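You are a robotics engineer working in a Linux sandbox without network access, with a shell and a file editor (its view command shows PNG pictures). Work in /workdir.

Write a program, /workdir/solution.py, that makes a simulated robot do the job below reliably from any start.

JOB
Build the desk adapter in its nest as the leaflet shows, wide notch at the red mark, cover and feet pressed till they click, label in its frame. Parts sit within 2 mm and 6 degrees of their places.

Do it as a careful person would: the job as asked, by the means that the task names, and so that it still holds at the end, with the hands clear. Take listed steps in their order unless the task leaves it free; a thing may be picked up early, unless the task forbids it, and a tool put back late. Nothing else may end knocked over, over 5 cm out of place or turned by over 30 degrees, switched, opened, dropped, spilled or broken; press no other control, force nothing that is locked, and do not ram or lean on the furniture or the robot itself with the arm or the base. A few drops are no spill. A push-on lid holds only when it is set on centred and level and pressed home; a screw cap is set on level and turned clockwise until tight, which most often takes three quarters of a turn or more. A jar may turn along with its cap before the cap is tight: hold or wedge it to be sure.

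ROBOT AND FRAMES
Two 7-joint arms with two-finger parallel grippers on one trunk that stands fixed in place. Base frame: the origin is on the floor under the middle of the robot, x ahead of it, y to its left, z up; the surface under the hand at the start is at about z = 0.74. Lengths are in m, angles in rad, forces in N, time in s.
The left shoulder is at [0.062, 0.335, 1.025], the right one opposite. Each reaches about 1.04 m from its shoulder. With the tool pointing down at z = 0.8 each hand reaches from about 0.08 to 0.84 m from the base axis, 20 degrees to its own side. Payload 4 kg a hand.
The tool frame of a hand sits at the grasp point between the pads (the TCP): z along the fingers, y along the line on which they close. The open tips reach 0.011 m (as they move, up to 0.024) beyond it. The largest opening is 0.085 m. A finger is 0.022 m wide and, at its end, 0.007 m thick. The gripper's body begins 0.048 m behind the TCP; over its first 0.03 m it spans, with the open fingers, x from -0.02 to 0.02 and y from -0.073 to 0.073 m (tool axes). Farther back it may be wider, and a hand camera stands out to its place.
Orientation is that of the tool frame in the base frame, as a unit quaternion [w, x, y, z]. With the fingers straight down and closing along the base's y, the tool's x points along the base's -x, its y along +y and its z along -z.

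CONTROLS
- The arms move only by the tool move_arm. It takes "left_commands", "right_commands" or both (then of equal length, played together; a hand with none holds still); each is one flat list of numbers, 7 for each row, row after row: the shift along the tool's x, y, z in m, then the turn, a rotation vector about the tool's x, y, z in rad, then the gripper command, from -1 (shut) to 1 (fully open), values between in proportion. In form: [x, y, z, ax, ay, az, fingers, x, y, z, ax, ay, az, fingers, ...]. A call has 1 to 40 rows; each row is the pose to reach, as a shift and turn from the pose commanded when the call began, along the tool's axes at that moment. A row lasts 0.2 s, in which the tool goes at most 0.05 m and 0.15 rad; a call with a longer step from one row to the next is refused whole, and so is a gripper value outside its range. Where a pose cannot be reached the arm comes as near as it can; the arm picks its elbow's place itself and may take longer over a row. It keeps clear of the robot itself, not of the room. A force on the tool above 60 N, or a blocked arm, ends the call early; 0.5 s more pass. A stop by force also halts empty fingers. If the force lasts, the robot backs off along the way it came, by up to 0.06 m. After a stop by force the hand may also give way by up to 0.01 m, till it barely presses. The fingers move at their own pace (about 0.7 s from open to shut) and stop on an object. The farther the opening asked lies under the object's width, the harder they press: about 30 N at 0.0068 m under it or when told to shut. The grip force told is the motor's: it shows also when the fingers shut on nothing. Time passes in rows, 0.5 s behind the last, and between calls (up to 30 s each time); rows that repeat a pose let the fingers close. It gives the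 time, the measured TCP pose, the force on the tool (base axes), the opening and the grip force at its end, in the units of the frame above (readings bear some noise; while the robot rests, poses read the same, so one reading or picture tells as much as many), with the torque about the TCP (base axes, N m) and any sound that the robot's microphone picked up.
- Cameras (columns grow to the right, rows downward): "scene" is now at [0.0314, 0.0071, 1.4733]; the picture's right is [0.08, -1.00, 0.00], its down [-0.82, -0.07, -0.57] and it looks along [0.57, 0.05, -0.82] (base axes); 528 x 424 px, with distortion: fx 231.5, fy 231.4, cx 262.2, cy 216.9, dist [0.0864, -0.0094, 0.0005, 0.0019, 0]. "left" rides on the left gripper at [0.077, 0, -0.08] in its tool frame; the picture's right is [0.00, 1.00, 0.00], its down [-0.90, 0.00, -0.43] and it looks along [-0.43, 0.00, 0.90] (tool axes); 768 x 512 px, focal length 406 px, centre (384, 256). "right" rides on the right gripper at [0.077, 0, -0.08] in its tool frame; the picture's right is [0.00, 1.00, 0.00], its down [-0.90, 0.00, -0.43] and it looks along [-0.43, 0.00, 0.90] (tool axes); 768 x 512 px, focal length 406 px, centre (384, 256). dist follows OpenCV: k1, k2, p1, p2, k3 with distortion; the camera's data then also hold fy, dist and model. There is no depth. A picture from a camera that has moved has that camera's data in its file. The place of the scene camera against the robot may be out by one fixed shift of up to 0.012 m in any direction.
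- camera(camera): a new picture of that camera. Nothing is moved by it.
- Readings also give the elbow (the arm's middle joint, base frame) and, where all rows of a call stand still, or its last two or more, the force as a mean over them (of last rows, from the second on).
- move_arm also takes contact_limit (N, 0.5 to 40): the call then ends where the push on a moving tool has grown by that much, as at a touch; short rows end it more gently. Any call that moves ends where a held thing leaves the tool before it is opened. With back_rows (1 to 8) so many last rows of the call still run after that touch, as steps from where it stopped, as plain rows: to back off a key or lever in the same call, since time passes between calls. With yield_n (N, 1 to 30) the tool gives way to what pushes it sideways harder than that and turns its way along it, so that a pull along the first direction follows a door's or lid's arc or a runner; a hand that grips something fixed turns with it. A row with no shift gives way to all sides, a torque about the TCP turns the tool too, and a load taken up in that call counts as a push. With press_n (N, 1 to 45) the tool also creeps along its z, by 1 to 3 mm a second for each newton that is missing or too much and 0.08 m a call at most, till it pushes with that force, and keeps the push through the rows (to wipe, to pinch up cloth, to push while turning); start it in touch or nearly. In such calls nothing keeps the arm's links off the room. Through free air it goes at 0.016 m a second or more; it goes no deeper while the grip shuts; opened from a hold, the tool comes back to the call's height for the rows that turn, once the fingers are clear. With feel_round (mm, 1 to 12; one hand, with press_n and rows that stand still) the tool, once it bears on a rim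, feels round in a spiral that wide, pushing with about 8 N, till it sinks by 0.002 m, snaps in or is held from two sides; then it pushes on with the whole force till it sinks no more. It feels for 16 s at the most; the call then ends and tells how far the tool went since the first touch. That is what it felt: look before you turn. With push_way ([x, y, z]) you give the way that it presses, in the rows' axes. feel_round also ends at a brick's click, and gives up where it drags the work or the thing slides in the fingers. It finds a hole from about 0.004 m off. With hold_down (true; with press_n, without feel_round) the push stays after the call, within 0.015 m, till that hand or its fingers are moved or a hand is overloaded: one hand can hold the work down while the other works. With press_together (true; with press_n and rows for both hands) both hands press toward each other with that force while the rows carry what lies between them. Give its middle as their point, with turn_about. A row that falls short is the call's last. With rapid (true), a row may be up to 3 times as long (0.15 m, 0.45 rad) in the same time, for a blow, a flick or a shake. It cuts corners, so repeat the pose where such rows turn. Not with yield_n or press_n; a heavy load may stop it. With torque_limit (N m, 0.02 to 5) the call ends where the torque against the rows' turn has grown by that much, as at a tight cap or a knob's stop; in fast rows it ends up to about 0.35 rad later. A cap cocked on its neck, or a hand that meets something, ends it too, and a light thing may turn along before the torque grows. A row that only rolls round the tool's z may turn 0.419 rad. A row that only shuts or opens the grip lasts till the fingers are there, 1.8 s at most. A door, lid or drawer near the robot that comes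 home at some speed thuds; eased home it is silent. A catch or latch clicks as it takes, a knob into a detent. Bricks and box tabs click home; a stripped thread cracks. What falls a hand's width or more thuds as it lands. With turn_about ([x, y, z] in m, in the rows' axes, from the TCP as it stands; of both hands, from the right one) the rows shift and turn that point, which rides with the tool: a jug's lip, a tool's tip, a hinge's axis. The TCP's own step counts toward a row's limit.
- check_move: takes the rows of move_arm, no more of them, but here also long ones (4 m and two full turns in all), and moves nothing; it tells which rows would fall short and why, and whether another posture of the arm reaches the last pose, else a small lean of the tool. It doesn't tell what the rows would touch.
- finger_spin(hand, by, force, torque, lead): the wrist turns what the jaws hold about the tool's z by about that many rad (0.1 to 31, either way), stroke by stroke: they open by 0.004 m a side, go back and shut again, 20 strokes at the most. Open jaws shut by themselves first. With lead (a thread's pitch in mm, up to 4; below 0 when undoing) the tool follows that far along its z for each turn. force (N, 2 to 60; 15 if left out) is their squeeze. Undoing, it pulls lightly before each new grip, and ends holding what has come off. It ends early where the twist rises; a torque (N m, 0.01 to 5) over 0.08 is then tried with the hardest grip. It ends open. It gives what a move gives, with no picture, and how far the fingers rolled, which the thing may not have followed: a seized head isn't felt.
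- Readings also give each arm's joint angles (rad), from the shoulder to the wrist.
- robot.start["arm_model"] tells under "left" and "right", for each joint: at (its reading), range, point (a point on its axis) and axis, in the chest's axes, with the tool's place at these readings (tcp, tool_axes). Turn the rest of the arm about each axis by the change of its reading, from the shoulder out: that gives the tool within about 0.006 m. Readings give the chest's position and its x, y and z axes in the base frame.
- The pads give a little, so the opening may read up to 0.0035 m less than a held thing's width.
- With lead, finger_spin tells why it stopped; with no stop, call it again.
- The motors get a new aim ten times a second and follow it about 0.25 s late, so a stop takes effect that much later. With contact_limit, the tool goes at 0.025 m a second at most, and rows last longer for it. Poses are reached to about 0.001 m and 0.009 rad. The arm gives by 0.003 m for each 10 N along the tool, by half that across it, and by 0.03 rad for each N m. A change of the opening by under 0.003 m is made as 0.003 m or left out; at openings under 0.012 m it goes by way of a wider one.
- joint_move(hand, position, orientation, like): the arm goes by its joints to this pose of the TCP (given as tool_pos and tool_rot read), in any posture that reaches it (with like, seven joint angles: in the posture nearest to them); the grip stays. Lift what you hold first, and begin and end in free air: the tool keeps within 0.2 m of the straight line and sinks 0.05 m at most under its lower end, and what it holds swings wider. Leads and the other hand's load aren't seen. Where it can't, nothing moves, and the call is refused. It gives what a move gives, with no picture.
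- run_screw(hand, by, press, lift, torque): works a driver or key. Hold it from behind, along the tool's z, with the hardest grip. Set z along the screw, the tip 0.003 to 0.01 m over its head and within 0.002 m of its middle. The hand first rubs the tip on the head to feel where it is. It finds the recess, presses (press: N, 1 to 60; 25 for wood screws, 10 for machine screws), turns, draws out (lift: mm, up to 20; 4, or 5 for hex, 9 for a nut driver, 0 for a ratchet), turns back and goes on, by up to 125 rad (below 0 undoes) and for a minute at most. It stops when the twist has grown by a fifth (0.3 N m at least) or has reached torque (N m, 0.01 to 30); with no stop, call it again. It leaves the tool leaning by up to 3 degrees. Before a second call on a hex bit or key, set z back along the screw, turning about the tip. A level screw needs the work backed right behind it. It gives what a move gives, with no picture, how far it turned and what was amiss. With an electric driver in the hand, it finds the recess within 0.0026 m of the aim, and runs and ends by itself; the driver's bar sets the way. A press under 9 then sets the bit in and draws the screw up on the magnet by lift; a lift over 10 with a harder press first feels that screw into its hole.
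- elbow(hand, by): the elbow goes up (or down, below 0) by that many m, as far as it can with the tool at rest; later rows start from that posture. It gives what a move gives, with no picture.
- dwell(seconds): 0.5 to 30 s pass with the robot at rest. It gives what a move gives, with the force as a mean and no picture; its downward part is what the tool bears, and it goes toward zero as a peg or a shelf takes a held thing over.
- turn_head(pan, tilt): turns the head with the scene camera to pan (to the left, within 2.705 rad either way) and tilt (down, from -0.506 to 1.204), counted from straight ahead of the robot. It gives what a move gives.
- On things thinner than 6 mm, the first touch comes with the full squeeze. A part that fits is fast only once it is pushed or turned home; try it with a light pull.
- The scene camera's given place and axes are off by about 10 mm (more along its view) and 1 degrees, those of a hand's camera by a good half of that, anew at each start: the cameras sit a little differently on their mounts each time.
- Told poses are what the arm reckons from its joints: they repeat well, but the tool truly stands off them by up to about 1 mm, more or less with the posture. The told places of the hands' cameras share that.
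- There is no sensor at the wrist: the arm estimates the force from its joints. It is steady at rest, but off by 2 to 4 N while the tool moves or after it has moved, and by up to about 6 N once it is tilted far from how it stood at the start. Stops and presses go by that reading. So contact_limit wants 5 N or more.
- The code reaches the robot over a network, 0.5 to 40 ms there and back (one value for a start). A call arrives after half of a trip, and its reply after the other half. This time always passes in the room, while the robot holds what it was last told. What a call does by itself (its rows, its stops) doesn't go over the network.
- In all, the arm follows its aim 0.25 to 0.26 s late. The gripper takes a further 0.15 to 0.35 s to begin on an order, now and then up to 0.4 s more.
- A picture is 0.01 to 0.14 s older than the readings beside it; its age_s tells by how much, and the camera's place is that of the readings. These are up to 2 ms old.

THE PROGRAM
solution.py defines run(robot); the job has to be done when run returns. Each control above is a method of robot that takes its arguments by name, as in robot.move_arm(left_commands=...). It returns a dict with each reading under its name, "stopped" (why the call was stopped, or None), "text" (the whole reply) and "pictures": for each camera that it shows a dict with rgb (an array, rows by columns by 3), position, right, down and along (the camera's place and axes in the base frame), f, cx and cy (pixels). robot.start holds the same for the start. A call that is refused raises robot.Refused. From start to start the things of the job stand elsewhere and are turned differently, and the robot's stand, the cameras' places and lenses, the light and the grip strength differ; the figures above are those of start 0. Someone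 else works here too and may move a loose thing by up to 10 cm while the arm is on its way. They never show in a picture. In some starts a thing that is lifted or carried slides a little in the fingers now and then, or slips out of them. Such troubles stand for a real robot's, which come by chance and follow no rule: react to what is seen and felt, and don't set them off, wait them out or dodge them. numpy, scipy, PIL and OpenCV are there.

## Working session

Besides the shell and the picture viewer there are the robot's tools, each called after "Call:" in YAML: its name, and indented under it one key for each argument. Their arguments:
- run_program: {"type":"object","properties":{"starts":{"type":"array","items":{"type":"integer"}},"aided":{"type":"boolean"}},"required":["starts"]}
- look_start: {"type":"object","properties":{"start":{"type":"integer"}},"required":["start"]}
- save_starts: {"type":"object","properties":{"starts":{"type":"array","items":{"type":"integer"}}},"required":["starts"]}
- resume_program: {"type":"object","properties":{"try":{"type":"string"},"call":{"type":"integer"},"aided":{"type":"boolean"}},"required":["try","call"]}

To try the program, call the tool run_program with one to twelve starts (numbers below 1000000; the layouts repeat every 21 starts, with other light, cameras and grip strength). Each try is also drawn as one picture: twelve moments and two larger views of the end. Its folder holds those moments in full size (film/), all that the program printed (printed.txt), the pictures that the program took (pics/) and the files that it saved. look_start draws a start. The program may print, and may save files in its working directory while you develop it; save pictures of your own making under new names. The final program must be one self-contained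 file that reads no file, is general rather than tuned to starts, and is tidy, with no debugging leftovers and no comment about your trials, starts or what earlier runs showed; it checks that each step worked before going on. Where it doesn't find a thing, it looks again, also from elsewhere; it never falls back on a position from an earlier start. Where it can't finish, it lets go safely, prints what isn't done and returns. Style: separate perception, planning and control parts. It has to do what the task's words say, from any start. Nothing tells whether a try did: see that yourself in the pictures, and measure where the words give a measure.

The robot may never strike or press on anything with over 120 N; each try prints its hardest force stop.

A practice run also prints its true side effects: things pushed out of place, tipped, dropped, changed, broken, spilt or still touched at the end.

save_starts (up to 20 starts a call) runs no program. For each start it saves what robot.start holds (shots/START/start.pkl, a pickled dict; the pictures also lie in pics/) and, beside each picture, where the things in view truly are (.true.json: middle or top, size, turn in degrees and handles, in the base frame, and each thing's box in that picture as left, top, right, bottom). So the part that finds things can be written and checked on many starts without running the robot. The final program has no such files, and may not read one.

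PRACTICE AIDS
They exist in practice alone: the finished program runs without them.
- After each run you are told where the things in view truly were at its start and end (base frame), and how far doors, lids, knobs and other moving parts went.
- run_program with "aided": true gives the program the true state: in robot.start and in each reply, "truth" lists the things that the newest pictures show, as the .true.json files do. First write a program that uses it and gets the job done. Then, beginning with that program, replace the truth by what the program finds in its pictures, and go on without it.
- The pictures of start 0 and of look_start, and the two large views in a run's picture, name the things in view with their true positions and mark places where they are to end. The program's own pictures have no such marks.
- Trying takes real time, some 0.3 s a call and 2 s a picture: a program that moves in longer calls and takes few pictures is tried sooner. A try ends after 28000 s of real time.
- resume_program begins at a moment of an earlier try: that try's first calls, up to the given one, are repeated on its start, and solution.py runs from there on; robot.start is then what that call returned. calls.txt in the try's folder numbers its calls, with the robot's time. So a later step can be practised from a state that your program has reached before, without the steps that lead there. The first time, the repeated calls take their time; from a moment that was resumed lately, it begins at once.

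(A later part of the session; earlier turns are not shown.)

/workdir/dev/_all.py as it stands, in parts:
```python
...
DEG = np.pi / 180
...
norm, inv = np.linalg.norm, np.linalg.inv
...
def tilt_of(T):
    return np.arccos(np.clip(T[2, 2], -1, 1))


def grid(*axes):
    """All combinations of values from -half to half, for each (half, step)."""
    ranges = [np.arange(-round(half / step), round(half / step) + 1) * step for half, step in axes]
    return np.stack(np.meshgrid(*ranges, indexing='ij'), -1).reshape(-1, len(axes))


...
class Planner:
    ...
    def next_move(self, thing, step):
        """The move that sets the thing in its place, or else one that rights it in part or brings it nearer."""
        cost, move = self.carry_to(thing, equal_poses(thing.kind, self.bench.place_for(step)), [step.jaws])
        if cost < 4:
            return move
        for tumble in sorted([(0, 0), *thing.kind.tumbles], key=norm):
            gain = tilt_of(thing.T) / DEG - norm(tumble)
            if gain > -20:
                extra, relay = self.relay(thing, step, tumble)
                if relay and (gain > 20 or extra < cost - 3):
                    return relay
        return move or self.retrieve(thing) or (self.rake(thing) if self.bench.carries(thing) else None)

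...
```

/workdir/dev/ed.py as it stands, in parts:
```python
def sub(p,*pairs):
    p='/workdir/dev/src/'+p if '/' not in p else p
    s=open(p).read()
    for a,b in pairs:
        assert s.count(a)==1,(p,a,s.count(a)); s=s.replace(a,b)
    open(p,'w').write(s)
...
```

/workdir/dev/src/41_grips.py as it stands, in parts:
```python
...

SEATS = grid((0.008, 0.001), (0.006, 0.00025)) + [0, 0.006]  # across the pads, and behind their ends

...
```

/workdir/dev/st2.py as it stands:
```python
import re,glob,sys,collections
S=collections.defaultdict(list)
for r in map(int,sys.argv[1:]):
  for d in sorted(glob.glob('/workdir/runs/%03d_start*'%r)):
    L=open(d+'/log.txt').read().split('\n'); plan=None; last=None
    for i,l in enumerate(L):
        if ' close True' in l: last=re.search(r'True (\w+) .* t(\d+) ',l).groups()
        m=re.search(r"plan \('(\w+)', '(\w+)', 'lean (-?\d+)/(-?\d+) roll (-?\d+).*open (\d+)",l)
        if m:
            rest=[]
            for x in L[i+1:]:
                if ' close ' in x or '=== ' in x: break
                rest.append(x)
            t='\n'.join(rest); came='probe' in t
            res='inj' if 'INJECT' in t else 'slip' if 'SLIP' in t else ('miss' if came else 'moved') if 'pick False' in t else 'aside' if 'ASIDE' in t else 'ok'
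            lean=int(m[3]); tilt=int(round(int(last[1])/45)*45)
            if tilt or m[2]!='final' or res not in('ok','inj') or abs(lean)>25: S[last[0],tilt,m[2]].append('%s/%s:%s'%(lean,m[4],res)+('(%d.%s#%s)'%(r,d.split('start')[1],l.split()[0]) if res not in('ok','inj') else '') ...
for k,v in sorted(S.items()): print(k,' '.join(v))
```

```bash
cd /workdir/dev; cat src/23_close.py src/22_bench.py src/12_kinds.py
```

```text
FREELY = (2 * MM, 2 * MM, 2 * MM, 0.05, 0.05, 0.05)
IN_PLACE = (MM, MM, 0.005 * MM, 1e-4, 1e-4, 0.015)


def levelled(T):
    return flat(*T[:3, 3], yaw_of(T))


def sight_nest(bench, picture, earlier=()):
    """Fits the nest anew and carries along all that is built, so that the arm's own errors drop out."""
    nest = bench.the(NEST)
    fit = by_edges(picture, NEST.shape, levelled(nest.T), 3 * MM, 0, (MM, MM, MM, 0.002, 0.002, 0.005), bench.screens(nest))
    if fit.match < 0.5:
        return False
    change = fit.T @ inv(nest.T)
    bench.shift(nest, fit.T)
    for other in earlier:
        other.pose, other.tool = change @ other.pose, change @ other.tool
    return True


def sight_work(bench, picture, earlier=()):
    """Fits anew the nest and the parts in it that take others, since each has some play in its place."""
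    sight_nest(bench, picture, earlier)
    bases = [thing for thing in map(bench.the, (SHELL, BOARD, COVER)) if thing and thing.built]
    for base in bases[2:] or bases:
        others = [(shape, T, 1.5 * MM) for shape, T, _ in bench.screens(base)]
        fit = Fit(base.kind.shape, base.T, [picture], IN_PLACE, (5, 3, 2), others, expected=bench.place_for(STEP_OF[base.kind]))
        if fit.match > 0.55 and len(fit.shares) > 120:
            bench.shift(base, fit.T)


class Load:
    """A thing between the fingers: its pose in the tool frame, and where its edges lie in the picture.

    One picture tells little along its line of sight, so the pose stands until those edges have moved.
    """

    def __init__(self, thing, width, pose):
        self.thing, self.width, self.pose, self.marks = thing, width, pose, None

    def first_sight(self, picture, others):
        self.take(self.fit(picture, others, picture.tool @ self.pose, 1.5 * MM, 0.3 * MM, 0.004), picture, others)

    def fit(self, picture, others, T, across, along, swivel):
        """A fit that lets the thing slide and swivel along the pads."""
        kind, expected = self.thing.kind, picture.tool @ self.pose
        pivot = frame(carry(expected, EZ * kind.hold[0]), picture.tool[:3, :3])
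        return Fit(kind.shape, T, [picture], (across, 0.2 * MM, along, 0.002, swivel, 0.002), (6, 3, 2), others, pivot, expected)

    def take(self, fit, picture, others):
        self.pose, self.thing.T = inv(picture.tool) @ fit.T, fit.T
        _, _, uv, normal = picture.edges(self.thing.kind.shape, fit.T, others)
        offsets, strength = picture.find_edges(uv, normal, 1.5)
        clear = (abs(normal[:, 1]) > 0.7) & (trust(strength[:, 0]) > 0.3)
        self.marks = (uv + offsets[:, :1] * normal)[clear], normal[clear]

    def marks_kept(self, picture):
        offsets, strength = picture.find_edges(*self.marks, 2)
        return ((trust(strength) > 0.1) & (abs(offsets) < 0.9)).any(1).mean() if len(offsets) else 0.0

    def sight(self, picture, others):
        """Follows the thing if it has slid."""
        if self.marks is None or self.marks_kept(picture) > 0.45:
            return
        kind, axes, before = self.thing.kind, picture.tool[:3, :3], picture.tool @ self.pose
        pivot = frame(carry(before, EZ * kind.hold[0]), axes)
        shifts = grid((0.012, 0.001), (0, 1), (0.014, 0.002))
        fits = [self.fit(picture, others, before, 0.2 * MM, MM, 0.008)]
        for angle in grid((0.6, 0.1))[:, 0]:
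            guess = pivot @ frame(R=turn(EY * angle)) @ inv(pivot) @ before
            scores = picture.agreement(kind.shape, guess, shifts @ axes.T, 2.0, others) - norm(shifts * [20, 0, 6], axis=1)
            fits.append(self.fit(picture, others, frame(axes @ shifts[scores.argmax()]) @ guess, 0.7 * MM, 4 * MM, 0.06))
        best = max(fits, key=lambda fit: fit.match - gap_between(before, fit.T) @ np.array([6, 0.5]) + 0.05 * (fit is fits[0]))
        if best.match > 0.45:
            self.take(best, picture, others)


def fit_freely(thing, pictures, others):
    return Fit(thing.kind.shape, thing.T, pictures, [5 * MM] * 3 + [0.2] * 3, (12, 8, 5, 3, 2), others, frame(thing.middle))


def fit_leaning(thing, pictures, others):
    """The thing near its pose, as it may lie or lean on others. It takes pictures from two sides."""
    shifts, tries = grid(*[(0.012, 0.003)] * 3), []
    for slant in grid((0.6, 0.2), (0.6, 0.2), (0.2, 0.2)):
        T = frame(thing.middle, turn(slant)) @ frame(-thing.middle) @ thing.T
        scores = sum(picture.agreement(thing.kind.shape, T, shifts, 3.5, others) for picture in pictures)
        tries.append((scores.max(), frame(shifts[scores.argmax()]) @ T))
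    starts = [thing.T, *(T for _, T in sorted(tries, key=lambda pair: -pair[0])[:6])]
    return max((fit_freely(Thing(thing.kind, T), pictures, others) for T in starts), key=lambda fit: fit.match)


def examine(bench, thing, pictures):
    """From near by: the thing's exact place, which way up it is, and which way round."""
    kind, others, picture = thing.kind, bench.screens(thing), pictures[-1]

    def weighed(options):
        options = sorted(options, key=lambda option: -option.score)[:8]
        for option in options:
            option.score = np.mean([option.score, *(judge(p, kind, option.T, 3 * MM, 0, others).score for p in pictures[:-1])])
        return options

    options = readings(picture, kind, thing.T, 5 * MM, others)
    if kind.stand and not thing.fallen:
        ray = thing.T[:3, 3] - picture.eye
        options = [option for height in (0, kind.stand) for option in
                   readings(picture, kind, frame(ray * (bench.level + height - thing.T[2, 3]) / ray[2]) @ thing.T, 12 * MM, others)]
    elif bench.carries(thing) and (kind.alike == 0 or thing.fallen or best_of(options)[0].score < SURE_SCORE):
        for tumble in ((0, 0), *kind.tumbles):
            T = flat(*thing.middle[:2], 0, yaw_of(thing.T)) @ resting(kind, bench.level, tumble)
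            options += readings(picture, kind, T, 7 * MM, others)
    best = best_of(weighed(options))[0]
    if kind.widths and len(pictures) > 1 and (best.score < SURE_SCORE or thing.fallen and not bench.carries(best)):
        leaning = best_of(weighed(readings(picture, kind, fit_leaning(best, pictures, others).T, 2 * MM, others)))[0]
        if leaning.score > best.score + 0.04 * bench.carries(best):
            return leaning
    return best


def sight_label(picture, T, span, others):
    """The label near T, where it can have slid and turned only in its own plane; None if the picture doesn't show it."""
    shifts, fits = grid((span, 0.7 * MM), (span, 0.7 * MM), (0, 1)) @ T[:3, :3].T, []
    for yaw in grid((0.5, 0.05))[:, 0]:
        guess = T @ flat(0, 0, 0, yaw)
        guess = frame(shifts[picture.agreement(LABEL.shape, guess, shifts, 2.0, others).argmax()]) @ guess
        fit = Fit(LABEL.shape, guess, [picture], (3 * MM, 3 * MM, 0.02 * MM, 0.002, 0.002, 0.1), (4, 2), others, guess)
        shares = picture.tint_shares(LABEL.shape, fit.T, others)
        fits.append((fit.match + (shares.mean() if len(shares) > 5 else 0), fit.T))
    score, T = max(fits, key=lambda pair: pair[0])
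    return T if score > 1.2 else None


def sight_leaning(picture, T, edge, others):
    """The label near T as it rests on one edge, which lies near the frame `edge`; None if the picture doesn't show it."""
    fits = [Fit(LABEL.shape, frame(edge[:3, :3] @ shift) @ T, [picture], (3 * MM, 3 * MM, 0.01 * MM, 0.001, 0.1, 0.1),
                (5, 3, 2), others, edge) for shift in grid((2 * MM, 2 * MM), (2 * MM, 2 * MM), (0, 1))]
    best = max(fits, key=lambda fit: fit.match)
    return best.T if best.match > 0.6 else None


def notch_evidence(picture, T):
    """Over 0 if the nearer end of the cover at T has the notch that it should have, under 0 if it has the other."""
    end, xs = np.sign(carry(inv(T), picture.eye)[1]), np.arange(-14, 14.1, 0.25)
    wall = np.stack(np.broadcast_arrays(xs, 62 * end, np.linspace(1, 3.3, 5)[:, None]), -1) * MM
    colours = picture.look_up(picture.smooth, carry(T, wall)).mean(0)
    steps = norm(colours[4:] - colours[:-4], axis=1)
    wide, narrow = (sum(steps[abs(xs[2:-2] - k * half) < 0.9].max() for k in (1, -1)) for half in NOTCHES)
    return end * np.log((wide + 4) / (narrow + 4))


def proud(shape, T, place):
    """How far the highest corner of a thing stands over where it belongs."""
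    return (carry(T, shape.corners) - carry(place, shape.corners))[:, 2].max()


def sits_right(kind, T, place):
    """Whether a part at T is as near to its place as the job asks."""
    off = carry(T, kind.shape.bounds.mean(0)) - carry(place, kind.shape.bounds.mean(0))
    return norm(off[:2]) < 1.8 * MM and proud(kind.shape, T, place) < 2.5 * MM and twist_between(kind, T, place) < 5 * DEG


def inspect(bench, thing, step, pictures):
    """Whether the pictures show the part sitting in its place, and the fit that they bear out best."""
    shape, others = thing.kind.shape, bench.screens(thing)
    place = bench.place_for(step, near=thing.T)
    seated = Fit(shape, place, pictures, (MM, MM, 0.1 * MM + step.snap / 4, 0.001, 0.001, 0.03), (6, 3, 2), others)
    free = max((Fit(shape, T, pictures, FREELY, (8, 5, 3, 2), others) for T in (seated.T, thing.T)), key=lambda fit: fit.match)
    best = free if free.match > seated.match + 0.12 / len(pictures) else seated
    shares = np.concatenate([picture.tint_shares(shape, best.T, others) for picture in pictures])
    shown = len(shares) > 3 and best.match > 0.5 and best.match + shares.mean() > 1.1
    return shown and sits_right(thing.kind, best.T, bench.place_for(step, near=best.T)), best


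def search_near(bench, kind, point, pictures):
    """A thing that fell near this point and may lie on others, in any pose; None if the pictures don't show it."""
    others = bench.screens()

    def weighed(fit):
        shares = [picture.tint_shares(kind.shape, fit.T, others) for picture in pictures]
        return Thing(kind, fit.T, (fit.match + min(s.mean() if len(s) else 0 for s in shares)) / 2, fallen=True)

    def ranked(things):
        return sorted((thing for thing in things if not bench.is_double(thing)), key=lambda thing: -thing.score)

    things = ranked(weighed(fit_freely(rough, pictures, others))
                    for picture in pictures for level in bench.level + np.arange(0, 0.06, 0.01)
                    for rough in find(picture, kind, level, ((0, 0), *kind.tumbles), 1, on_mat=False)
                    if norm((rough.middle - point)[:2]) < 0.1)
    if things and things[0].score < SURE_SCORE:
        things = ranked(things + [weighed(fit_leaning(thing, pictures, others)) for thing in things[:3]])
    return things[0] if things and things[0].score > LEAST_SCORE + 0.05 else None
LEAST_SCORE, SURE_SCORE = 0.55, 0.7
LEAFLET_LEAN = 30 * DEG
BIG_THINGS_FIRST = ((NEST,), (FEEDER,), (SHELL, COVER), (CHANNEL, BOARD), (PAD,), (CAN,), (INLET, BLOCK, FOOT))


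def seen_from_above(pictures, tints, cells):
    """For each cell, how well any picture shows one of these tints there."""
    return np.max([p.look_up(p.likeness(tint), cells) for p in pictures for tint in tints], 0)


def find_leaflet(pictures, level):
    """The leaflet as solids: it stands where the longest white edge meets the mat."""
    cells = bench_cells(2 * MM, level + 4 * MM)
    mat, white = (seen_from_above(pictures, tints, cells) > 0.5 for tints in (['mat'], ['white', 'beige']))
    edge = cells[2:-3][mat[:-5] & white[5:]]
    best = np.zeros((0, 3)), None
    for yaw in grid((0.4, 0.01))[:, 0] if len(edge) else ():
        local = edge @ turn(EZ * yaw)
        counts, bins = np.histogram(local[:, 0], np.arange(0, 1.2, 4 * MM))
        line = local[abs(local[:, 0] - bins[counts.argmax()] - 2 * MM) < 5 * MM]
        best = max(best, (line, yaw), key=lambda pair: len(pair[0]))
    line, yaw = best
    if len(line) < 200:
        return []
    left, right = np.percentile(line[:, 1], [2, 98])
    T, half = flat(0, 0, level, yaw) @ frame((line[:, 0].mean(), (left + right) / 2, 0)), (right - left) / 2 / MM + 15
    return [(box_shape('white', 5, half, 320), T @ frame(R=turn(EY * LEAFLET_LEAN))),
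            (box_shape('white', 100, half, 12), T @ frame(EX * 0.1))]


def find_trays(pictures, level):
    """The pink holders as solids. One that is larger than the pad's is taken to carry tall parts."""
    cells = bench_cells(2 * MM, level + 6 * MM)
    pink = np.uint8(seen_from_above(pictures, ['pink'], cells) > 0.5)
    trays = []
    for outline in cv2.findContours(pink, cv2.RETR_EXTERNAL, cv2.CHAIN_APPROX_SIMPLE)[0]:
        if cv2.contourArea(outline) > 600:
            (x, y), size, angle = cv2.minAreaRect(np.float32(cells[outline[:, 0, 1], outline[:, 0, 0], :2]))
            shape = box_shape('pink', *(np.array(size) / 2 / MM + 2), 45 if max(size) > 0.16 else 11)
            trays.append((shape, flat(x, y, level, angle * DEG)))
    return trays


class Bench:
    """What stands where, as last seen."""

    def __init__(self):
        self.level, self.things, self.fixtures, self.mistaken = 0.74, [], [], []
        self.cells = bench_cells(5 * MM, self.level)
        self.bare = np.zeros(self.cells.shape[:2])

    def loose(self, kind):
        return [thing for thing in self.things if thing.kind is kind and not thing.built]

    def the(self, kind):
        return next((thing for thing in self.things if thing.kind is kind), None)

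    def missing(self, kind):
        return kind.count - sum(thing.kind is kind for thing in self.things)

    def solids(self, *but):
        offered = [(LABEL.shape, feeder.T @ LABEL_ON_FEEDER) for feeder in self.loose(FEEDER) if self.missing(LABEL)]
        return [(thing.kind.shape, thing.T) for thing in self.things if thing not in but] + offered + self.fixtures

    def screens(self, *but):
        """The things as they may hide others."""
        return [(thing.kind.shape, thing.T, 0.5 * MM) for thing in self.things if thing not in but]

    def carries(self, thing):
        """Whether the thing lies on the bench itself."""
        return thing.bottom < self.level + 4 * MM

    def clearest(self, eyes, thing):
        """Of these eye points, those from which the least of the thing is hidden."""
        points = carry(thing.T, thing.kind.shape.corners)
        hidden = [np.any([shape.hides(carry(inv(T), points), carry(inv(T), eye)) for shape, T in self.solids(thing)], 0).sum()
                  for eye in eyes]
        return [eye for eye, count in zip(eyes, hidden) if count <= min(hidden) + 1]

    def place_for(self, step, near=None):
        """Where the part of this step belongs; of its equal poses there, the one nearest to a given pose."""
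        place = self.the(step.base).T @ frame(step.place)
        if near is None:
            return place
        twist = yaw_of(inv(place) @ near)
        return place @ flat(0, 0, 0, twist - wrap(twist, 2 * np.pi / step.kind.alike) if step.kind.alike else twist)

    def shift(self, base, T):
        """Takes in that a thing stands at T, with all that is built on it."""
        change, base.T = T @ inv(base.T), T
        for thing in self.things:
            if thing.built and STEP_OF[thing.kind].base is base.kind:
                self.shift(thing, change @ thing.T)

    def is_double(self, thing):
        """Whether another of its kind is known to stand in the thing's place."""
        return any(t is not thing and t.kind is thing.kind and norm(t.middle - thing.middle) < 8 * MM for t in self.things)

    def is_free(self, thing):
        """Whether the thing stands apart from all that is known, and from what was mistaken for it before."""
        point = np.r_[thing.middle, min(thing.kind.face[:2]) / 2][None]
        refuted = any(t.kind is thing.kind and norm(t.middle - thing.middle) < 0.012 for t in self.mistaken)
        return not refuted and clearance(point, self.solids(), rough=True) > 0

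    def check(self, thing, pictures):
        """The thing as fitted anew in the nearest picture that shows it, scored by all that do; None if none does."""
        others, points = self.screens(thing), carry(thing.T, thing.kind.shape.corners)
        showing = [p for p in pictures if p.in_sight(points, [(p.fingers, p.tool, MM), *others]).mean() > 0.7]
        showing.sort(key=lambda p: norm(p.eye - thing.middle))
        seen = [judge(p, thing.kind, thing.T, 4 * MM, 0, others) for p in showing[:3]]
        if not seen:
            return None
        score = np.mean([each.score for each in seen])
        return replace(thing, T=next(each.T for each in seen if each.score >= score - 0.1), score=score)

    def forget_moved(self, pictures):
        """Drops the loose things that these pictures don't show in their places."""
        for thing in [t for t in self.things if not t.built and t.kind is not NEST]:
            seen = self.check(thing, pictures)
            if seen and seen.score < LEAST_SCORE - 0.12:
                self.things.remove(thing)
            elif seen and gap_between(seen.T, thing.T)[0] > 2 * MM:
                thing.T = seen.T

    def seek(self, pictures, upset=(), known=()):
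        """Adds the missing things that these pictures show; those of the `upset` kinds may lie any way up.

        Things that were `known` before vie with the new finds.
        """
        for kinds in BIG_THINGS_FIRST:
            found = []
            for kind in filter(self.missing, kinds):
                ways = [(0, 0), *(kind.tumbles if kind in upset else ())]
                for level in {kind.stand, 0.0}:
                    found += best_of([thing for p in pictures for thing in
                                      find(p, kind, self.level + level, ways, 2 + kind.count, self.screens(), not level)
                                      if thing.score > LEAST_SCORE - 0.1 and self.is_free(thing)])
            found = [seen for seen in (self.check(thing, pictures) for thing in found) if seen and seen.score > LEAST_SCORE]
            for thing in found:
                thing.fallen = thing.kind in upset
            found += [self.check(thing, pictures) or thing for thing in known if thing.kind in kinds]
            for thing in sorted(found, key=lambda thing: -thing.score):
                if self.missing(thing.kind) and self.is_free(thing):
                    self.things.append(thing)

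    def update(self, pictures):
        self.forget_moved(pictures)
        self.seek(pictures)

    def map_out(self, pictures, upset):
        """Takes in pictures that cover the bench."""
        self.fixtures = find_leaflet(pictures, self.level) + find_trays(pictures, self.level)
        self.bare = seen_from_above(pictures, ['mat'], self.cells)
        self.forget_moved(pictures)
        known = [thing for thing in self.things if self.carries(thing) and thing.kind is not NEST]
        self.things = [thing for thing in self.things if thing not in known]
        self.seek(pictures, upset, known)
@dataclass(eq=False)
class Kind:
    """A kind of thing: how it looks, how it may lie and how it is held. Lengths are in m."""
    name: str
    shape: Shape
    tint: str
    face: tuple  # half sizes and height of the face that shows the tint from above
    widths: tuple = ()  # across the jaws when they close along its x and along its y; 0 where they can't
    hold: tuple = ()  # height at which it is held, and the lowest that the fingers may go when it is set in
    alike: int = 1  # in how many turns about its own z it is the same; 0 if it is round
    count: int = 1
    stand: float = 0.0  # height over the bench at which it is offered
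    tumbles: tuple = ()  # other ways in which it can lie, as turns about its own x and y in degrees


def mm(*values):
    return tuple(value * MM for value in values)


ON_ANY_SIDE = ((90, 0), (-90, 0), (0, 90), (0, -90), (180, 0))
NEST = Kind('nest', nest_shape(), 'beige', mm(58, 86, 12))
FEEDER = Kind('label feeder', feeder_shape(), 'slate', mm(60, 55, 75))
SHELL = Kind('lower shell', shell_shape(), 'dark', mm(29, 62, 12), mm(58, 0), mm(11, 3))
CHANNEL = Kind('shield channel', channel_shape(), 'amber', mm(24, 38, 4), mm(51, 0), mm(21, 16), alike=2)
BOARD = Kind('circuit board', board_shape(), 'yellow', mm(17, 15, 21), mm(34.2, 30.8), mm(13, 7))
BLOCK = Kind('output block', plug_shape('orange', 8, 5.6, -1), 'orange', mm(8, 6.7, 24), mm(16, 16.3), mm(20, 15.8),
             tumbles=ON_ANY_SIDE)
INLET = Kind('inlet', plug_shape('grey', 11.92, 9.74, 1, (-4.36, 4.36)), 'grey', mm(12, 6.7, 24), mm(24, 16.3),
             mm(20, 15.8), tumbles=ON_ANY_SIDE)
PAD = Kind('thermal pad', pad_shape(), 'blue', mm(12, 12, 3), mm(0, 24), mm(1.5, -3.5), alike=4, stand=0.018)
CAN = Kind('shield can', box_shape('copper', 19.35, 17.35, 24), 'copper', mm(19.5, 17.5, 24), mm(39, 35), mm(17, 10), alike=2,
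           tumbles=((90, 0), (0, 90)))
COVER = Kind('cover', cover_shape(), 'dark', mm(29, 62, 20), mm(58, 0), mm(12, 4))
FOOT = Kind('rubber foot', foot_shape(), 'grey', mm(6, 6, 12), mm(13, 0), mm(8, 3.7), alike=0, count=4,
            tumbles=((180, 0), (90, 0), (41.6, 0)))
LABEL = Kind('label', label_shape(), 'white', mm(17, 28, 0.9), alike=2)


@dataclass(eq=False)
class Step:
    """One step of the leaflet: a part, the thing that takes it, and its place on that thing."""
    kind: Kind
    base: Kind
    place: tuple
    entry: float  # height over its place from which it may touch something
    jaws: int = 0  # its own axis along which the jaws must close to find room
    snap: float = 0.0  # height over its place at which it rests until it is pressed
    press: float = 0.0  # force that makes it click
    wall: tuple = (0, 0, 0)  # a small shift toward the wall along which it is slid down
    guided: bool = True  # whether it goes down only where it belongs
    spare: float = 2.2 * MM  # how far over where it rests it may be let go


STEPS = [Step(SHELL, NEST, mm(0, 0, 12), 10 * MM),
         Step(CHANNEL, SHELL, mm(0, 0, 3), 15 * MM),
         Step(BOARD, SHELL, mm(0, 0, 7), 20.5 * MM, jaws=1),
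         Step(BLOCK, SHELL, mm(0, -51.85, 3), 15 * MM, wall=mm(0, -0.9, 0)),
         Step(INLET, SHELL, mm(0, 51.85, 3), 15 * MM, wall=mm(0, 0.9, 0)),
         Step(PAD, BOARD, mm(0, 0, 21), 3 * MM, jaws=1, guided=False, spare=4.5 * MM),
         Step(CAN, BOARD, mm(0, 0, 1.6), 22.5 * MM, jaws=1),
         Step(COVER, SHELL, mm(0, 0, 18), 15 * MM, snap=1.5 * MM, press=30),
         *(Step(FOOT, COVER, mm(19.14 * sx, 49.33 * sy, 17), 3 * MM, snap=1.5 * MM, press=25) for sx, sy in QUADRANTS)]
LABEL_STEP = Step(LABEL, COVER, mm(0, 0, 20), 0)
STEP_OF = {step.kind: step for step in (*STEPS, LABEL_STEP)}
LABEL_ON_FEEDER = frame(mm(0, -59, 75))

# Ranges of lightness, redness and blueness, as logarithms against the green mat's, with grey at zero.
TINTS = {
    'mat': ((-1.2, 0.5), (-0.55, -0.17), (-0.3, -0.03)),
    'black': ((-3.0, -0.6), (-0.3, 0.5), (-0.35, 0.2)),
    'dark': ((-3.0, -0.15), (-0.15, 0.08), (-0.03, 0.22)),
    'slate': ((-0.8, 0.1), (-0.1, 0.02), (0.02, 0.14)),
    'grey': ((-0.25, 0.65), (-0.07, 0.05), (-0.04, 0.08)),
    'white': ((0.2, 1.2), (-0.12, 0.1), (-0.12, 0.08)),
    'beige': ((0.05, 0.9), (-0.03, 0.12), (-0.2, -0.06)),
    'red': ((-1.2, 0.7), (0.17, 1.6), (-0.2, 0.2)),
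    'brown': ((-1.5, 0.2), (0.1, 0.8), (-0.5, 0.0)),
    'pink': ((-0.5, 0.4), (0.22, 0.38), (0.0, 0.14)),
    'blue': ((-0.2, 0.7), (-0.6, -0.25), (0.1, 0.4)),
    'yellow': ((0.15, 1.0), (-0.08, 0.12), (-1.6, -0.45)),
    'amber': ((-0.7, 0.5), (0.2, 0.45), (-1.7, -0.6)),
    'orange': ((-0.8, 0.5), (0.48, 0.85), (-1.4, -0.4)),
    'copper': ((-1.1, 0.8), (0.17, 0.53), (-0.62, -0.24)),
}
```

```bash
cd /workdir/dev; sed -i 's/SEATS = grid((0.008, 0.001)/SEATS = grid((0.007, 0.001)/' src/41_grips.py; diff src_c7/41_grips.py src/41_grips.py; time python t_plan.py 3 4 10 11 17 20; cat src/21_find.py
```

```text
112a113,118
>     def opening(self, T, width, thing):
>         """The opening round a thing of this width that leaves the fingers room both inside and outside."""
>         solids = self.bench.solids(thing)
>         return width + max(mm(16, 11, 6), key=lambda extra: extra / 10 + min(
>             extra / 2, clearance(balls_at(T, hand_balls(round(width + extra, 3))), solids)))
> 
147,149c153,154
<             room, opening = max((min(self.room(T @ grip, opening, thing), 4 * MM) + opening / 4, opening)
<                                 for opening in (width + 0.016, width + 0.011, width + 0.006))
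<             room = min(room - opening / 4, self.room(T @ grip, width, thing))
---
>             opening = self.opening(T @ grip, width, thing)
>             room = min(self.room(T @ grip, opening, thing), self.room(T @ grip, width, thing), 4 * MM)
276c281,282
<             if norm(tumble) < tilt_of(thing.T) / DEG + 20:
---
>             gain = tilt_of(thing.T) / DEG - norm(tumble)
>             if gain > -20:
278c284
<                 if extra < cost - 3:
---
>                 if relay and (gain > 20 or extra < cost - 3):
3 t3 shel RAKEr22 R8 | chan L15 | boar L0 | bloc R15 | inle L15 | pad L0 | can L0 | cove L0 | foot L8 | foot L8 | foot L22
4 t9 shel R0 | chan L0 | boar L0 | bloc L-8 | inle R8 | pad L0 | can R0 | cove L0 | foot L8 | foot R50/-40o6> L-30/60> L0 | foot L0 | foot L0
10 t10 shel R0 | chan R0 | boar R0 | bloc L0 | inle R0 | pad L8 | can R0 | cove R0 | foot R8 | foot L50/-40> L-30/60> L0 | foot L0 | foot L0
11 t10 shel L0 | chan L0 | boar L0 | bloc R0 | inle L8 | pad L0 | can L8 | cove L0 | foot L0 | foot L8 | foot L50/-40> L-30/60> L0 | foot L0
17 t14 shel R8 | chan R8 | boar L0 | bloc R0 | inle R-8> L8 | pad L0 | can R15 | cove L0 | foot L8 | foot R15 | foot R50/-40> L-30/60> L0 | foot L0
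20 t9 shel L0 | chan R0 | boar R0 | bloc R0 | inle R0 | pad L8 | can R0 | cove L0 | foot L8 | foot L50/-40> L-30/60> L0 | foot L0
BENCH = np.array([(0.22, -0.56), (0.92, 0.60)])  # the stretch that is searched
ON_BENCH = (6 * MM, 6 * MM, 0.2 * MM, 0.001, 0.001, 0.1)


@dataclass(eq=False)
class Thing:
    """A thing as last seen. `margin` is how much better this way round fitted than any other."""
    kind: Kind
    T: np.ndarray
    score: float = 1.0
    margin: float = 1.0
    built: bool = False
    fallen: bool = False

    @property
    def middle(self):
        return carry(self.T, self.kind.shape.bounds.mean(0))

    @property
    def points(self):
        return carry(self.T, solid_points(self.kind))

    @property
    def bottom(self):
        return self.points[:, 2].min()

    @property
    def top(self):
        return self.points[:, 2].max()


@lru_cache(16)
def solid_points(kind):
    """The outermost points of a thing, in its own frame."""
    shape = kind.shape
    if kind.alike == 0:
        return shape.point[shape.radius == 0]
    return np.array([corner for box in shape.boxes for corner in itertools.product(*box.T)])


def resting(kind, level, tumble=(0, 0)):
    """The pose of a thing that lies this way up at this level, with its middle over the origin."""
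    R = turn(EX * tumble[0] * DEG + EY * tumble[1] * DEG)
    return frame((*-(R @ [0, 0, kind.shape.bounds[1, 2] / 2])[:2], level - (solid_points(kind) @ R[2]).min()), R)


def bench_cells(cell, height):
    xs, ys = (np.arange(low, high, cell) for low, high in BENCH.T)
    return np.stack(np.broadcast_arrays(xs[:, None], ys, height), -1)


def patches(picture, tint, half, height, most):
    """Middles of the patches of this tint that have about this size, if they lie at this height."""
    cell = min(half) / 2.5
    cells = bench_cells(cell, height)
    view = picture.look_up(picture.likeness(tint), cells)
    wide = 2 * int(2 * max(half) / cell) + 3
    score = cv2.GaussianBlur(view, (0, 0), 1.5) - 0.8 * cv2.blur(view, (wide, wide))
    peaks = np.argwhere((score >= cv2.dilate(score, np.ones((7, 7), np.uint8))) & (score > 0.15))
    return [cells[i, j] for i, j in sorted(peaks, key=lambda p: -score[tuple(p)])[:most]]


def by_colour(picture, kind, rest, half, near):
    """The pose near this point in which the thing covers its tint and no more, and how well it does."""
    shape, cell = kind.shape, min(half) / 4
    heights = carry(rest, shape.corners)[:, 2]
    rims = [RIM * [half[0] + 1.5 * cell + MM, half[1] + 1.5 * cell + MM, 0] + EZ * z for z in (heights.min(), heights.max())]
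    span = max(half) - min(half) + 3 * cell
    places = (grid((span, cell), (span, cell), (0, 1)) + [*near[:2], 0])[:, None]
    like, best = picture.likeness(kind.tint), (-1.0, None)
    count = 1 if kind.alike == 0 and abs(rest[2, 2]) > 0.99 else int(np.pi * max(half) / cell)
    for yaw in np.arange(count) * np.pi / count:
        shown = shape.shown_spots(flat(*near[:2], 0, yaw) @ rest, picture.eye) & (shape.tints == kind.tint)
        if shown.sum() < 3:
            continue
        inner = places + carry(flat(0, 0, 0, yaw) @ rest, shape.spots[shown])
        seen = np.maximum(picture.look_up(picture.open_view, inner).sum(1), 0.7 * shown.sum())
        spilt = np.minimum(*(picture.look_up(like, places + carry(flat(0, 0, 0, yaw), rim)) for rim in rims)).mean(1)
        scores = picture.look_up(like, inner).sum(1) / seen - 1.5 * spilt
        if scores.max() > best[0]:
            best = scores.max(), flat(*places[scores.argmax(), 0], yaw) @ rest
    return best


def turned(T, yaw, about):
    """T turned about the upright through a point."""
    return flat(*about, yaw) @ frame(-np.asarray(about)) @ T


def by_edges(picture, shape, T, span, swivel, slack=ON_BENCH, others=()):
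    """Fits a shape that stands within `span` m and `swivel` rad of T."""
    middle = carry(T, shape.bounds.mean(0))
    pixel = norm(middle - picture.eye) / picture.f
    blur = 1.5 if span < 8 * pixel else 3.0
    step = blur * pixel
    shifts = grid((span, step), (span, step), (0, 1))
    guesses = [turned(T, yaw, middle)
               for yaw in grid((swivel, max(1.5 * step / norm(shape.bounds[1, :2]), swivel / 4, 1e-3)))[:, 0]]
    scores = np.array([picture.agreement(shape, guess, shifts, blur, others) for guess in guesses])
    tops, fits = scores.max(0), []
    while len(fits) < 3 and (not fits or tops.max() > 0.8 * scores.max() > 0):
        k = tops.argmax()
        guess = frame(shifts[k]) @ guesses[scores[:, k].argmax()]
        fits.append(Fit(shape, guess, [picture], slack, (1.5 * blur + 1, 2), others))
        tops[norm(shifts - shifts[k], axis=1) < 2.1 * step] = -1
    return max(fits, key=lambda fit: fit.match)


def judge(picture, kind, T, span, swivel, others=()):
    """The thing fitted near T, scored by its edges and colours."""
    fit = by_edges(picture, kind.shape, T, span, swivel, others=others)
    shares = picture.tint_shares(kind.shape, fit.T, others)
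    seen = picture.in_sight(carry(fit.T, kind.shape.corners), [(picture.fingers, picture.tool, 0), *others]).mean()
    ends = fit.shares[fit.tags == END]
    match = 0.7 * fit.match + 0.3 * ends.mean() if len(ends) > 10 else fit.match
    return Thing(kind, fit.T, max((match + shares.mean()) / 2, match - 0.2) * min(1, seen + 0.4) if len(shares) > 3 else 0.0)


def readings(picture, kind, T, span, others=()):
    """The thing fitted near T in each of the ways round that are easily taken for one another."""
    if kind.alike == 0 and abs(T[2, 2]) > 0.95:
        return [judge(picture, kind, T, span, 0, others)]
    if kind.tumbles:
        middle = carry(T, EZ * kind.shape.bounds[1, 2] / 2)
        ways = [turned(T, k * np.pi / 6, middle) for k in range(12 // kind.alike if tilt_of(T) < 0.3 else 12)]
    else:
        count = 4 if max(kind.face[:2]) < 1.3 * min(kind.face[:2]) else 2
        ways = [T @ flat(0, 0, 0, 2 * np.pi * k / count) for k in range(count // kind.alike)]
    return [judge(picture, kind, way, span, 0.2, others) for way in ways]


def find(picture, kind, level, tumbles=((0, 0),), most=4, others=(), on_mat=True):
    """The things of this kind that the picture shows standing at this level, best first."""
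    things = []
    for tumble in tumbles:
        rest = resting(kind, level, tumble)
        corners = carry(rest, kind.shape.corners)
        *half, height = kind.face if tumble == (0, 0) else (*corners.max(0)[:2], corners[:, 2].max() - level)
        for near in patches(picture, kind.tint, half, level + height, 3 * most):
            cover, T = by_colour(picture, kind, rest, half, near)
            if cover > 0.3 and (not on_mat or picture.bare_share(kind.shape, T, others) > 0.5):
                things += readings(picture, kind, T, min(half) / 3 + 2 * MM, others)
    return best_of(things)


def best_of(things):
    """Keeps the best reading of each thing, with its lead over the best reading that differs from it."""
    kept = []
    for thing in sorted(things, key=lambda t: -t.score):
        rival = next((k for k in kept if norm((k.middle - thing.middle)[:2]) < 1.5 * min(k.kind.face[:2])), None)
        if rival is None:
            kept.append(thing)
        elif twist_between(thing.kind, rival.T, thing.T) > 0.5:
            rival.margin = min(rival.margin, rival.score - thing.score)
    return kept


def twist_between(kind, A, B):
    """The angle between two poses, but for turns that leave the thing the same."""
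    D = inv(A) @ B
    return np.hypot(tilt_of(D), wrap(yaw_of(D), 2 * np.pi / kind.alike) if kind.alike else 0)
real	0m57.452s
user	0m56.821s
sys	0m0.291s
```

```bash
cd /workdir/dev; cp src/41_grips.py /tmp/41_new.py; cp src_c7/41_grips.py src/41_grips.py; python t_plan.py 10 11; cp /tmp/41_new.py src/41_grips.py; python st2.py 026 029 030 031 2>&1 | tail -40
```

```text
10 t11 shel R0 | chan R0 | boar R0 | bloc L0 | inle R0 | pad L8 | can R0 | cove R0 | foot R8 | foot L50/-40> L20/-28> R22/-20 | foot L0 | foot L0
11 t11 shel L0 | chan L0 | boar L0 | bloc R0 | inle L8 | pad L0 | can L8 | cove L0 | foot L0 | foot L8 | foot L50/-40> L20/-28> L22/-20 | foot L0
('block', 0, 'final') 15/15:miss(26.3#130)
('block', 90, 'relay') 0/0:miss(31.58#147) 0/0:miss(31.58#164) 20/20:miss(31.58#176) 0/0:ok -40/50:ok
('board', 0, 'final') 0/-0:moved(26.6#63)
('board', 45, 'final') 9/-0:ok 15/-10:ok 13/-20:ok
('can', 0, 'final') 15/15:slip(26.17#204) 8/8:slip(31.53#232)
('channel', 0, 'ROUGH') 0/0:miss(26.8#70) 0/-0:slip(31.58#62)
('channel', 0, 'final') 8/8:aside(26.17#48) 8/8:slip(26.8#39) 0/0:aside(31.42#41) 38/38:ok -5/-8:aside(31.88#107)
('cover', 45, 'final') 0/-0:ok
('foot', 0, 'final') 15/15:miss(26.1#258) 0/0:aside(26.8#259) 0/-0:aside(31.88#609)
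('foot', 45, 'final') 21/-20:ok 22/-20:ok 22/-20:ok -22/20:inj 22/-20:ok -22/20:ok -22/20:inj 22/-20:ok 22/-20:inj
('foot', 90, 'ROUGH') 22/22:miss(31.88#638)
('foot', 90, 'relay') -20/-20:ok 20/-28:ok 20/-28:ok 20/-28:ok 20/-28:ok 20/-28:ok 20/-28:slip(31.53#368) 19/-28:ok 20/-28:ok 20/-28:ok 26/-28:ok
('foot', 180, 'ROUGH') 15/15:ok
('foot', 180, 'relay') 50/-40:ok 0/0:ok 50/-40:miss(26.3#340) 50/-40:miss(26.3#353) 50/-40:ok 50/-40:ok 50/-40:ok 50/-40:ok 60/-30:ok 50/-40:slip(31.88#564) 50/-40:slip(31.88#594) 50/-40:miss(31.88#668) 50/-40:miss(31.88#690) 50/-40:ok 50/-40:miss(31.88#723) 50/-40:miss(31.88#734)
('inlet', 0, 'final') 0/0:slip(26.8#157) 0/0:miss(31.52#240) 0/0:moved(31.52#255) 0/0:miss(31.52#262) 0/0:moved(31.52#272) 0/0:miss(31.52#279) 0/0:moved(31.52#307) 0/0:miss(31.52#315) 0/0:moved(31.52#328) 0/0:miss(31.52#335) 0/0:miss(31.52#349) 38/38:ok
('inlet', 0, 'relay') -8/-8:ok
('inlet', 90, 'ROUGH') 0/0:ok
('inlet', 90, 'relay') 0/0:ok 0/0:ok -30/60:ok -29/60:ok
('inlet', 180, 'relay') -30/60:ok
('pad', 0, 'final') 0/-0:miss(26.6#135) 0/-0:miss(31.56#135)
('pad', 0, 'relay') -20/-40:ok
('pad', 45, 'ROUGH') 15/15:miss(31.88#373)
('pad', 45, 'final') -7/20:ok
('shell', 0, 'final') 8/8:miss(26.17#16) 8/8:slip(26.3#26)
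```

```bash
cd /workdir/dev; cat > e3.py <<'EOF'
from ed import *
sub('41_grips',('''        for tumble in sorted([(0, 0), *thing.kind.tumbles], key=norm):
            gain = tilt_of(thing.T) / DEG - norm(tumble)
            if gain > -20:
                extra, relay = self.relay(thing, step, tumble)
                if relay and (gain > 20 or extra < cost - 3):
                    return relay
        return move or''','''        relays = []
        for tumble in ((0, 0), *thing.kind.tumbles):
            gain = tilt_of(thing.T) / DEG - norm(tumble)
            extra, relay = self.relay(thing, step, tumble) if gain > -20 else (np.inf, None)
            if relay and (gain > 20 or extra < cost - 3):
                relays.append((extra + (norm(tumble) / 45) ** 2 + 10 * (gain <= 20), relay))
        if relays:
            return min(relays, key=lambda pair: pair[0])[1]
        return move or'''),('SEATS = grid((0.007, 0.001)','SEATS = grid((0.008, 0.001)'))
sub('21_find',('''    tops, fits = scores.max(0), []
    while len(fits) < 3 and (not fits or tops.max() > 0.8 * scores.max() > 0):''','''    tops, fits = scores.max(0), []
    while len(fits) < 3 and (not fits or tops.max() > 0.8 * scores.max() > 0):'''))
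EOF
cat ed.py; python e3.py; time python t_plan.py 4 10 17; cat t17.py; cat hooks.py drop.py m1.py
```

```text
def sub(p,*pairs):
    p='/workdir/dev/src/'+p if '/' not in p else p
    s=open(p).read()
    for a,b in pairs:
        assert s.count(a)==1,(p,a,s.count(a)); s=s.replace(a,b)
    open(p,'w').write(s)
def cut(p,a,b,new):
    p='/workdir/dev/src/'+p if '/' not in p else p
    s=open(p).read(); i=s.index(a); j=s.index(b,i) if b else len(s); open(p,'w').write(s[:i]+new+s[j:])
4 t9 shel R0 | chan L0 | boar L0 | bloc L-8 | inle R8 | pad L0 | can R0 | cove L0 | foot L8 | foot R50/-40o6> L-30/60> L0 | foot L0 | foot L0
10 t9 shel R0 | chan R0 | boar R0 | bloc L0 | inle R0 | pad L8 | can R0 | cove R0 | foot R8 | foot L50/-40> L-30/60> L0 | foot L0 | foot L0
17 t13 shel R8 | chan R8 | boar L0 | bloc R0 | inle R-8> L8 | pad L0 | can R15 | cove L0 | foot L8 | foot R15 | foot R50/-40> L-30/60> L0 | foot L0
from cal import *
def th(t): return t and '%s %s y%.0f t%.0f s%.2f m%.2f'%(t.kind.name.split()[-1],(t.T[:3,3]*1e3).round(1),yaw_of(t.T)/DEG,tilt_of(t.T)/DEG,t.score,t.margin)
def ex(r,kind,ns):
    P=[pk(r,n) for n in ns]; b=P[0][1]; P=[p for p,_ in P]; t=min(b.loose(kind),key=lambda t:norm(t.middle-P[0].tool[:3,3])); t.fallen=True
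    for k in range(len(P)):
        t0=time.time(); s=examine(b,t,P[:k+1]); t.T=s.T; print(r,ns[k],th(s),'%.1fs'%(time.time()-t0))
def sn(r,kind,ns,pt):
    P=[pk(r,n) for n in ns]; b=P[0][1]; P=[p for p,_ in P]; b.things=[t for t in b.things if t.kind is not kind or t.built]
    t0=time.time(); print(r,'near',th(search_near(b,kind,np.array([*pt,.74]),P)),'%.1fs'%(time.time()-t0))
if __name__=='__main__':
    ex('27.2',SHELL,(32,34,36)); sn('27.2',SHELL,(38,40),(.47,.065))
    ex('27.15',CHANNEL,(88,90)); sn('27.15',CHANNEL,(92,94),(.6,-.05))
    ex('27.9',BLOCK,(131,133,135)); ex('27.9',BLOCK,(163,165,169))
_wrap(Arm,'picture',_pic)
_wrap(Arm,'calibrate',lambda r,a,p:_log('mount',a.side,r,_st(step_between(MOUNT,a.mount))))
_wrap(Job,'survey',lambda r,j:_log('survey','; '.join(_th(t) for t in j.bench.things if not t.built)))
_wrap(Job,'look_close',lambda r,j,t,l:_log('close',r,_th(t)))
_wrap(Job,'look_about',lambda r,j,k,p:_log('ABOUT','; '.join(_th(t) for t in j.bench.loose(k))))
_wrap(Slipped,'__init__',before=lambda s,a,t:_log('SLIP',_th(t)))
_wrap(Job,'do',before=lambda j,s:(_save(j,STEPS.index(s)),_log('=== STEP',STEPS.index(s),s.kind.name)))
_wrap(Planner,'next_move',lambda m,p,t,s:_log('plan',m and (('RAKE',m.side,m.begin[:3,3],m.end[:3,3]) if isinstance(m,Rake) else (m.side,'final' if m.final else 'ROUGH' if m.rough else 'relay','lean %.0f/%.0f roll %.0f head %.0f open %.0f'%(np.arcsin(m.take[2,0])/DEG,np.arcsin((m.goal@m.grip)[2,0])/DEG,np.arcsin(m.take[2,1])/DEG,np.arctan2((m.goal@m.grip)[1,0],(m.goal@m.grip)[0,0])/DEG,(m.opening-m.width)*1e3)))))
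_wrap(Hands,'pick_up',lambda r,h,m:_log('pick',r,'w %.1f'%(h.arms[m.side].width*1e3),_th(m.thing)))
_f0=Load.take
def _tk(l,fit,p,o):
    b=p.tool@l.pose; c=frame(carry(b,EZ*l.thing.kind.hold[0]),p.tool[:3,:3]); first=l.marks is None; _f0(l,fit,p,o)
    _log(' held' if first else ' SLID','m%.2f'%fit.match,_st(step_between(c,fit.T@inv(b)@c)),'marks',len(l.marks[0]))
Load.take=_tk
_wrap(Load,'marks_kept',lambda r,l,p:setattr(l,'kept',r))
_wrap(globals(),'sight_nest',lambda r,*a:r or _log(' NEST NOT SEEN'))
_wrap(Hands,'sight_both',lambda r,h,a,s:_log(' miss',_st(step_between(r,a.load.thing.T)),'lag',(a.aim-a.pose)[:3,3]*1e3,'k%.2f'%a.load.kept,'base',_st(step_between(h.bench.the(NEST).T,h.bench.the(s.base).T))[[0,1,5]]))
_wrap(Hands,'press',lambda r,h,*k:_log('PRESS',r))
_wrap(Hands,'put_aside',before=lambda h,a:_log('ASIDE'))
_wrap(Hands,'set_in',lambda r,h,a,*k:_log('set_in',r,'click',a.clicked))
_wrap(Arm,'probe',lambda r,a,way,*k,**kw:_log(' probe',r,'F',a.force,'end',(a.pose-way[-1])[:3,3]*1e3))
def _in(r,b,t,s,ps):
    pl=b.place_for(s,near=r[1].T); fr=Fit(t.kind.shape,r[1].T,ps,FREELY,(8,5,3,2),b.screens(t)); sh=ps[-1].tint_shares(t.kind.shape,r[1].T,b.screens(t))
    _log('inspect',r[0],_st(step_between(pl,r[1].T)),'m%.2f'%r[1].match,'free',_st(step_between(pl,fr.T)),'m%.2f'%fr.match,'tint %.2f/%d'%(sh.mean() if len(sh) else -1,len(sh)))
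_wrap(globals(),'inspect',_in)
_wrap(globals(),'notch_evidence',lambda r,*a:_log(' notch %.2f'%r))
_wrap(Arm,'read',lambda r,a,rep:a.tangled and _log(' TANGLED',a.side,a.elbow,a.joints))
_wrap(Arm,'unfold',lambda r,a,T:_log(' UNFOLD',r,a.side,a.joints))
_wrap(Labelling,'take',lambda r,l:_log('L take',r,l.label.T[:3,3]*1e3,l.arm.load and _st(step_between(inv(l.pinch.grip),l.arm.load.pose))))
_wrap(Labelling,'sight',lambda r,l:r or _log('L NOT SEEN'))
_wrap(Labelling,'set_down',lambda r,l,lead:_log('L down',r,'lead',_st(lead)[[0,1,5]],'at',_st(step_between(l.pinch.slanted(l.bench.place_for(LABEL_STEP)),l.label.T))))
_wrap(Labelling,'pin',lambda r,l:_log('L pin',r is not None and _st(r)[[0,1,5]],'F',l.watcher.force))
_wrap(Job,'stick_label',before=lambda j:(_save(j,12),_log('=== LABEL')))
# dev: lets parts go on their way, to practise recovery
_rng=[None]; _dropped=set()
_si=Hands.set_in
def _set_in(h,arm,step,goal):
    if _rng[0] is None: _rng[0]=np.random.default_rng(int(abs(START['left_tool_pos'][0]*1e4+START['right_tool_pos'][1]*1e8))+SEED)
    i=STEPS.index(step); r=_rng[0]
    if i not in _dropped:
        _dropped.add(i); p,f=r.random(),r.random()**0.7
        if p<PDROP[i]:
            h.park(next(a for a in h.arms.values() if a is not arm))
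            way=h.planner.way(arm,raised(goal@inv(arm.load.pose),step.entry+0.015),arm.load); k=max(1,int(f*len(way)+0.5))
            arm.follow(way[:k]); _log('INJECT f=%.2f'%f,'in nest',(carry(inv(h.bench.the(NEST).T),arm.load.thing.T[:3,3])*1e3).round())
            arm.grip(min(WIDEST,arm.width+8*MM))
    return _si(h,arm,step,goal)
Hands.set_in=_set_in
SEED=1; PDROP=[.4]*8+[.35]*4
_run=run
def run(robot):
    import sys
    global REC,START
    out=sys.stdout; sys.stdout=open('log.txt','w',buffering=1); t0=time.time(); REC=_Rec(robot); START=robot.start
    _wrap(Job,'build',before=lambda j:JOB.append(j))
    try: _run(REC)
    except Exception: traceback.print_exc(file=sys.stdout); print(traceback.format_exc()[-300:],file=out)
    sys.stdout=out; L=open('log.txt').read().split('\n')
    print('real %.0f'%(time.time()-t0),'todo',len(JOB[0].to_do),*[l for l in L if l.startswith('Stopped')],'slips',sum('SLIP' in l for l in L),'aside',sum('ASIDE' in l for l in L),'about',sum('ABOUT' in l for l in L),'surveys',JOB[0].surveys)Traceback (most recent call last):
  File "/workdir/dev/e3.py", line 2, in <module>
    sub('41_grips',('''        for tumble in sorted([(0, 0), *thing.kind.tumbles], key=norm):
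    ~~~^^^^^^^^^^^^^^^^^^^^^^^^^^^^^^^^^^^^^^^^^^^^^^^^^^^^^^^^^^^^^^^^^^^^^^^^^^^^^^^^^^^^^^
                gain = tilt_of(thing.T) / DEG - norm(tumble)
                ^^^^^^^^^^^^^^^^^^^^^^^^^^^^^^^^^^^^^^^^^^^^
    ...<11 lines>...
                return min(relays, key=lambda pair: pair[0])[1]
                ^^^^^^^^^^^^^^^^^^^^^^^^^^^^^^^^^^^^^^^^^^^^^^^
            return move or'''),('SEATS = grid((0.007, 0.001)','SEATS = grid((0.008, 0.001)'))
            ^^^^^^^^^^^^^^^^^^^^^^^^^^^^^^^^^^^^^^^^^^^^^^^^^^^^^^^^^^^^^^^^^^^^^^^^^^^^^^^^^
  File "/workdir/dev/ed.py", line 3, in sub
    s=open(p).read()
      ~~~~^^^
FileNotFoundError: [Errno 2] No such file or directory: '/workdir/dev/src/41_grips'

real	0m33.653s
user	0m33.494s
sys	0m0.206s
```

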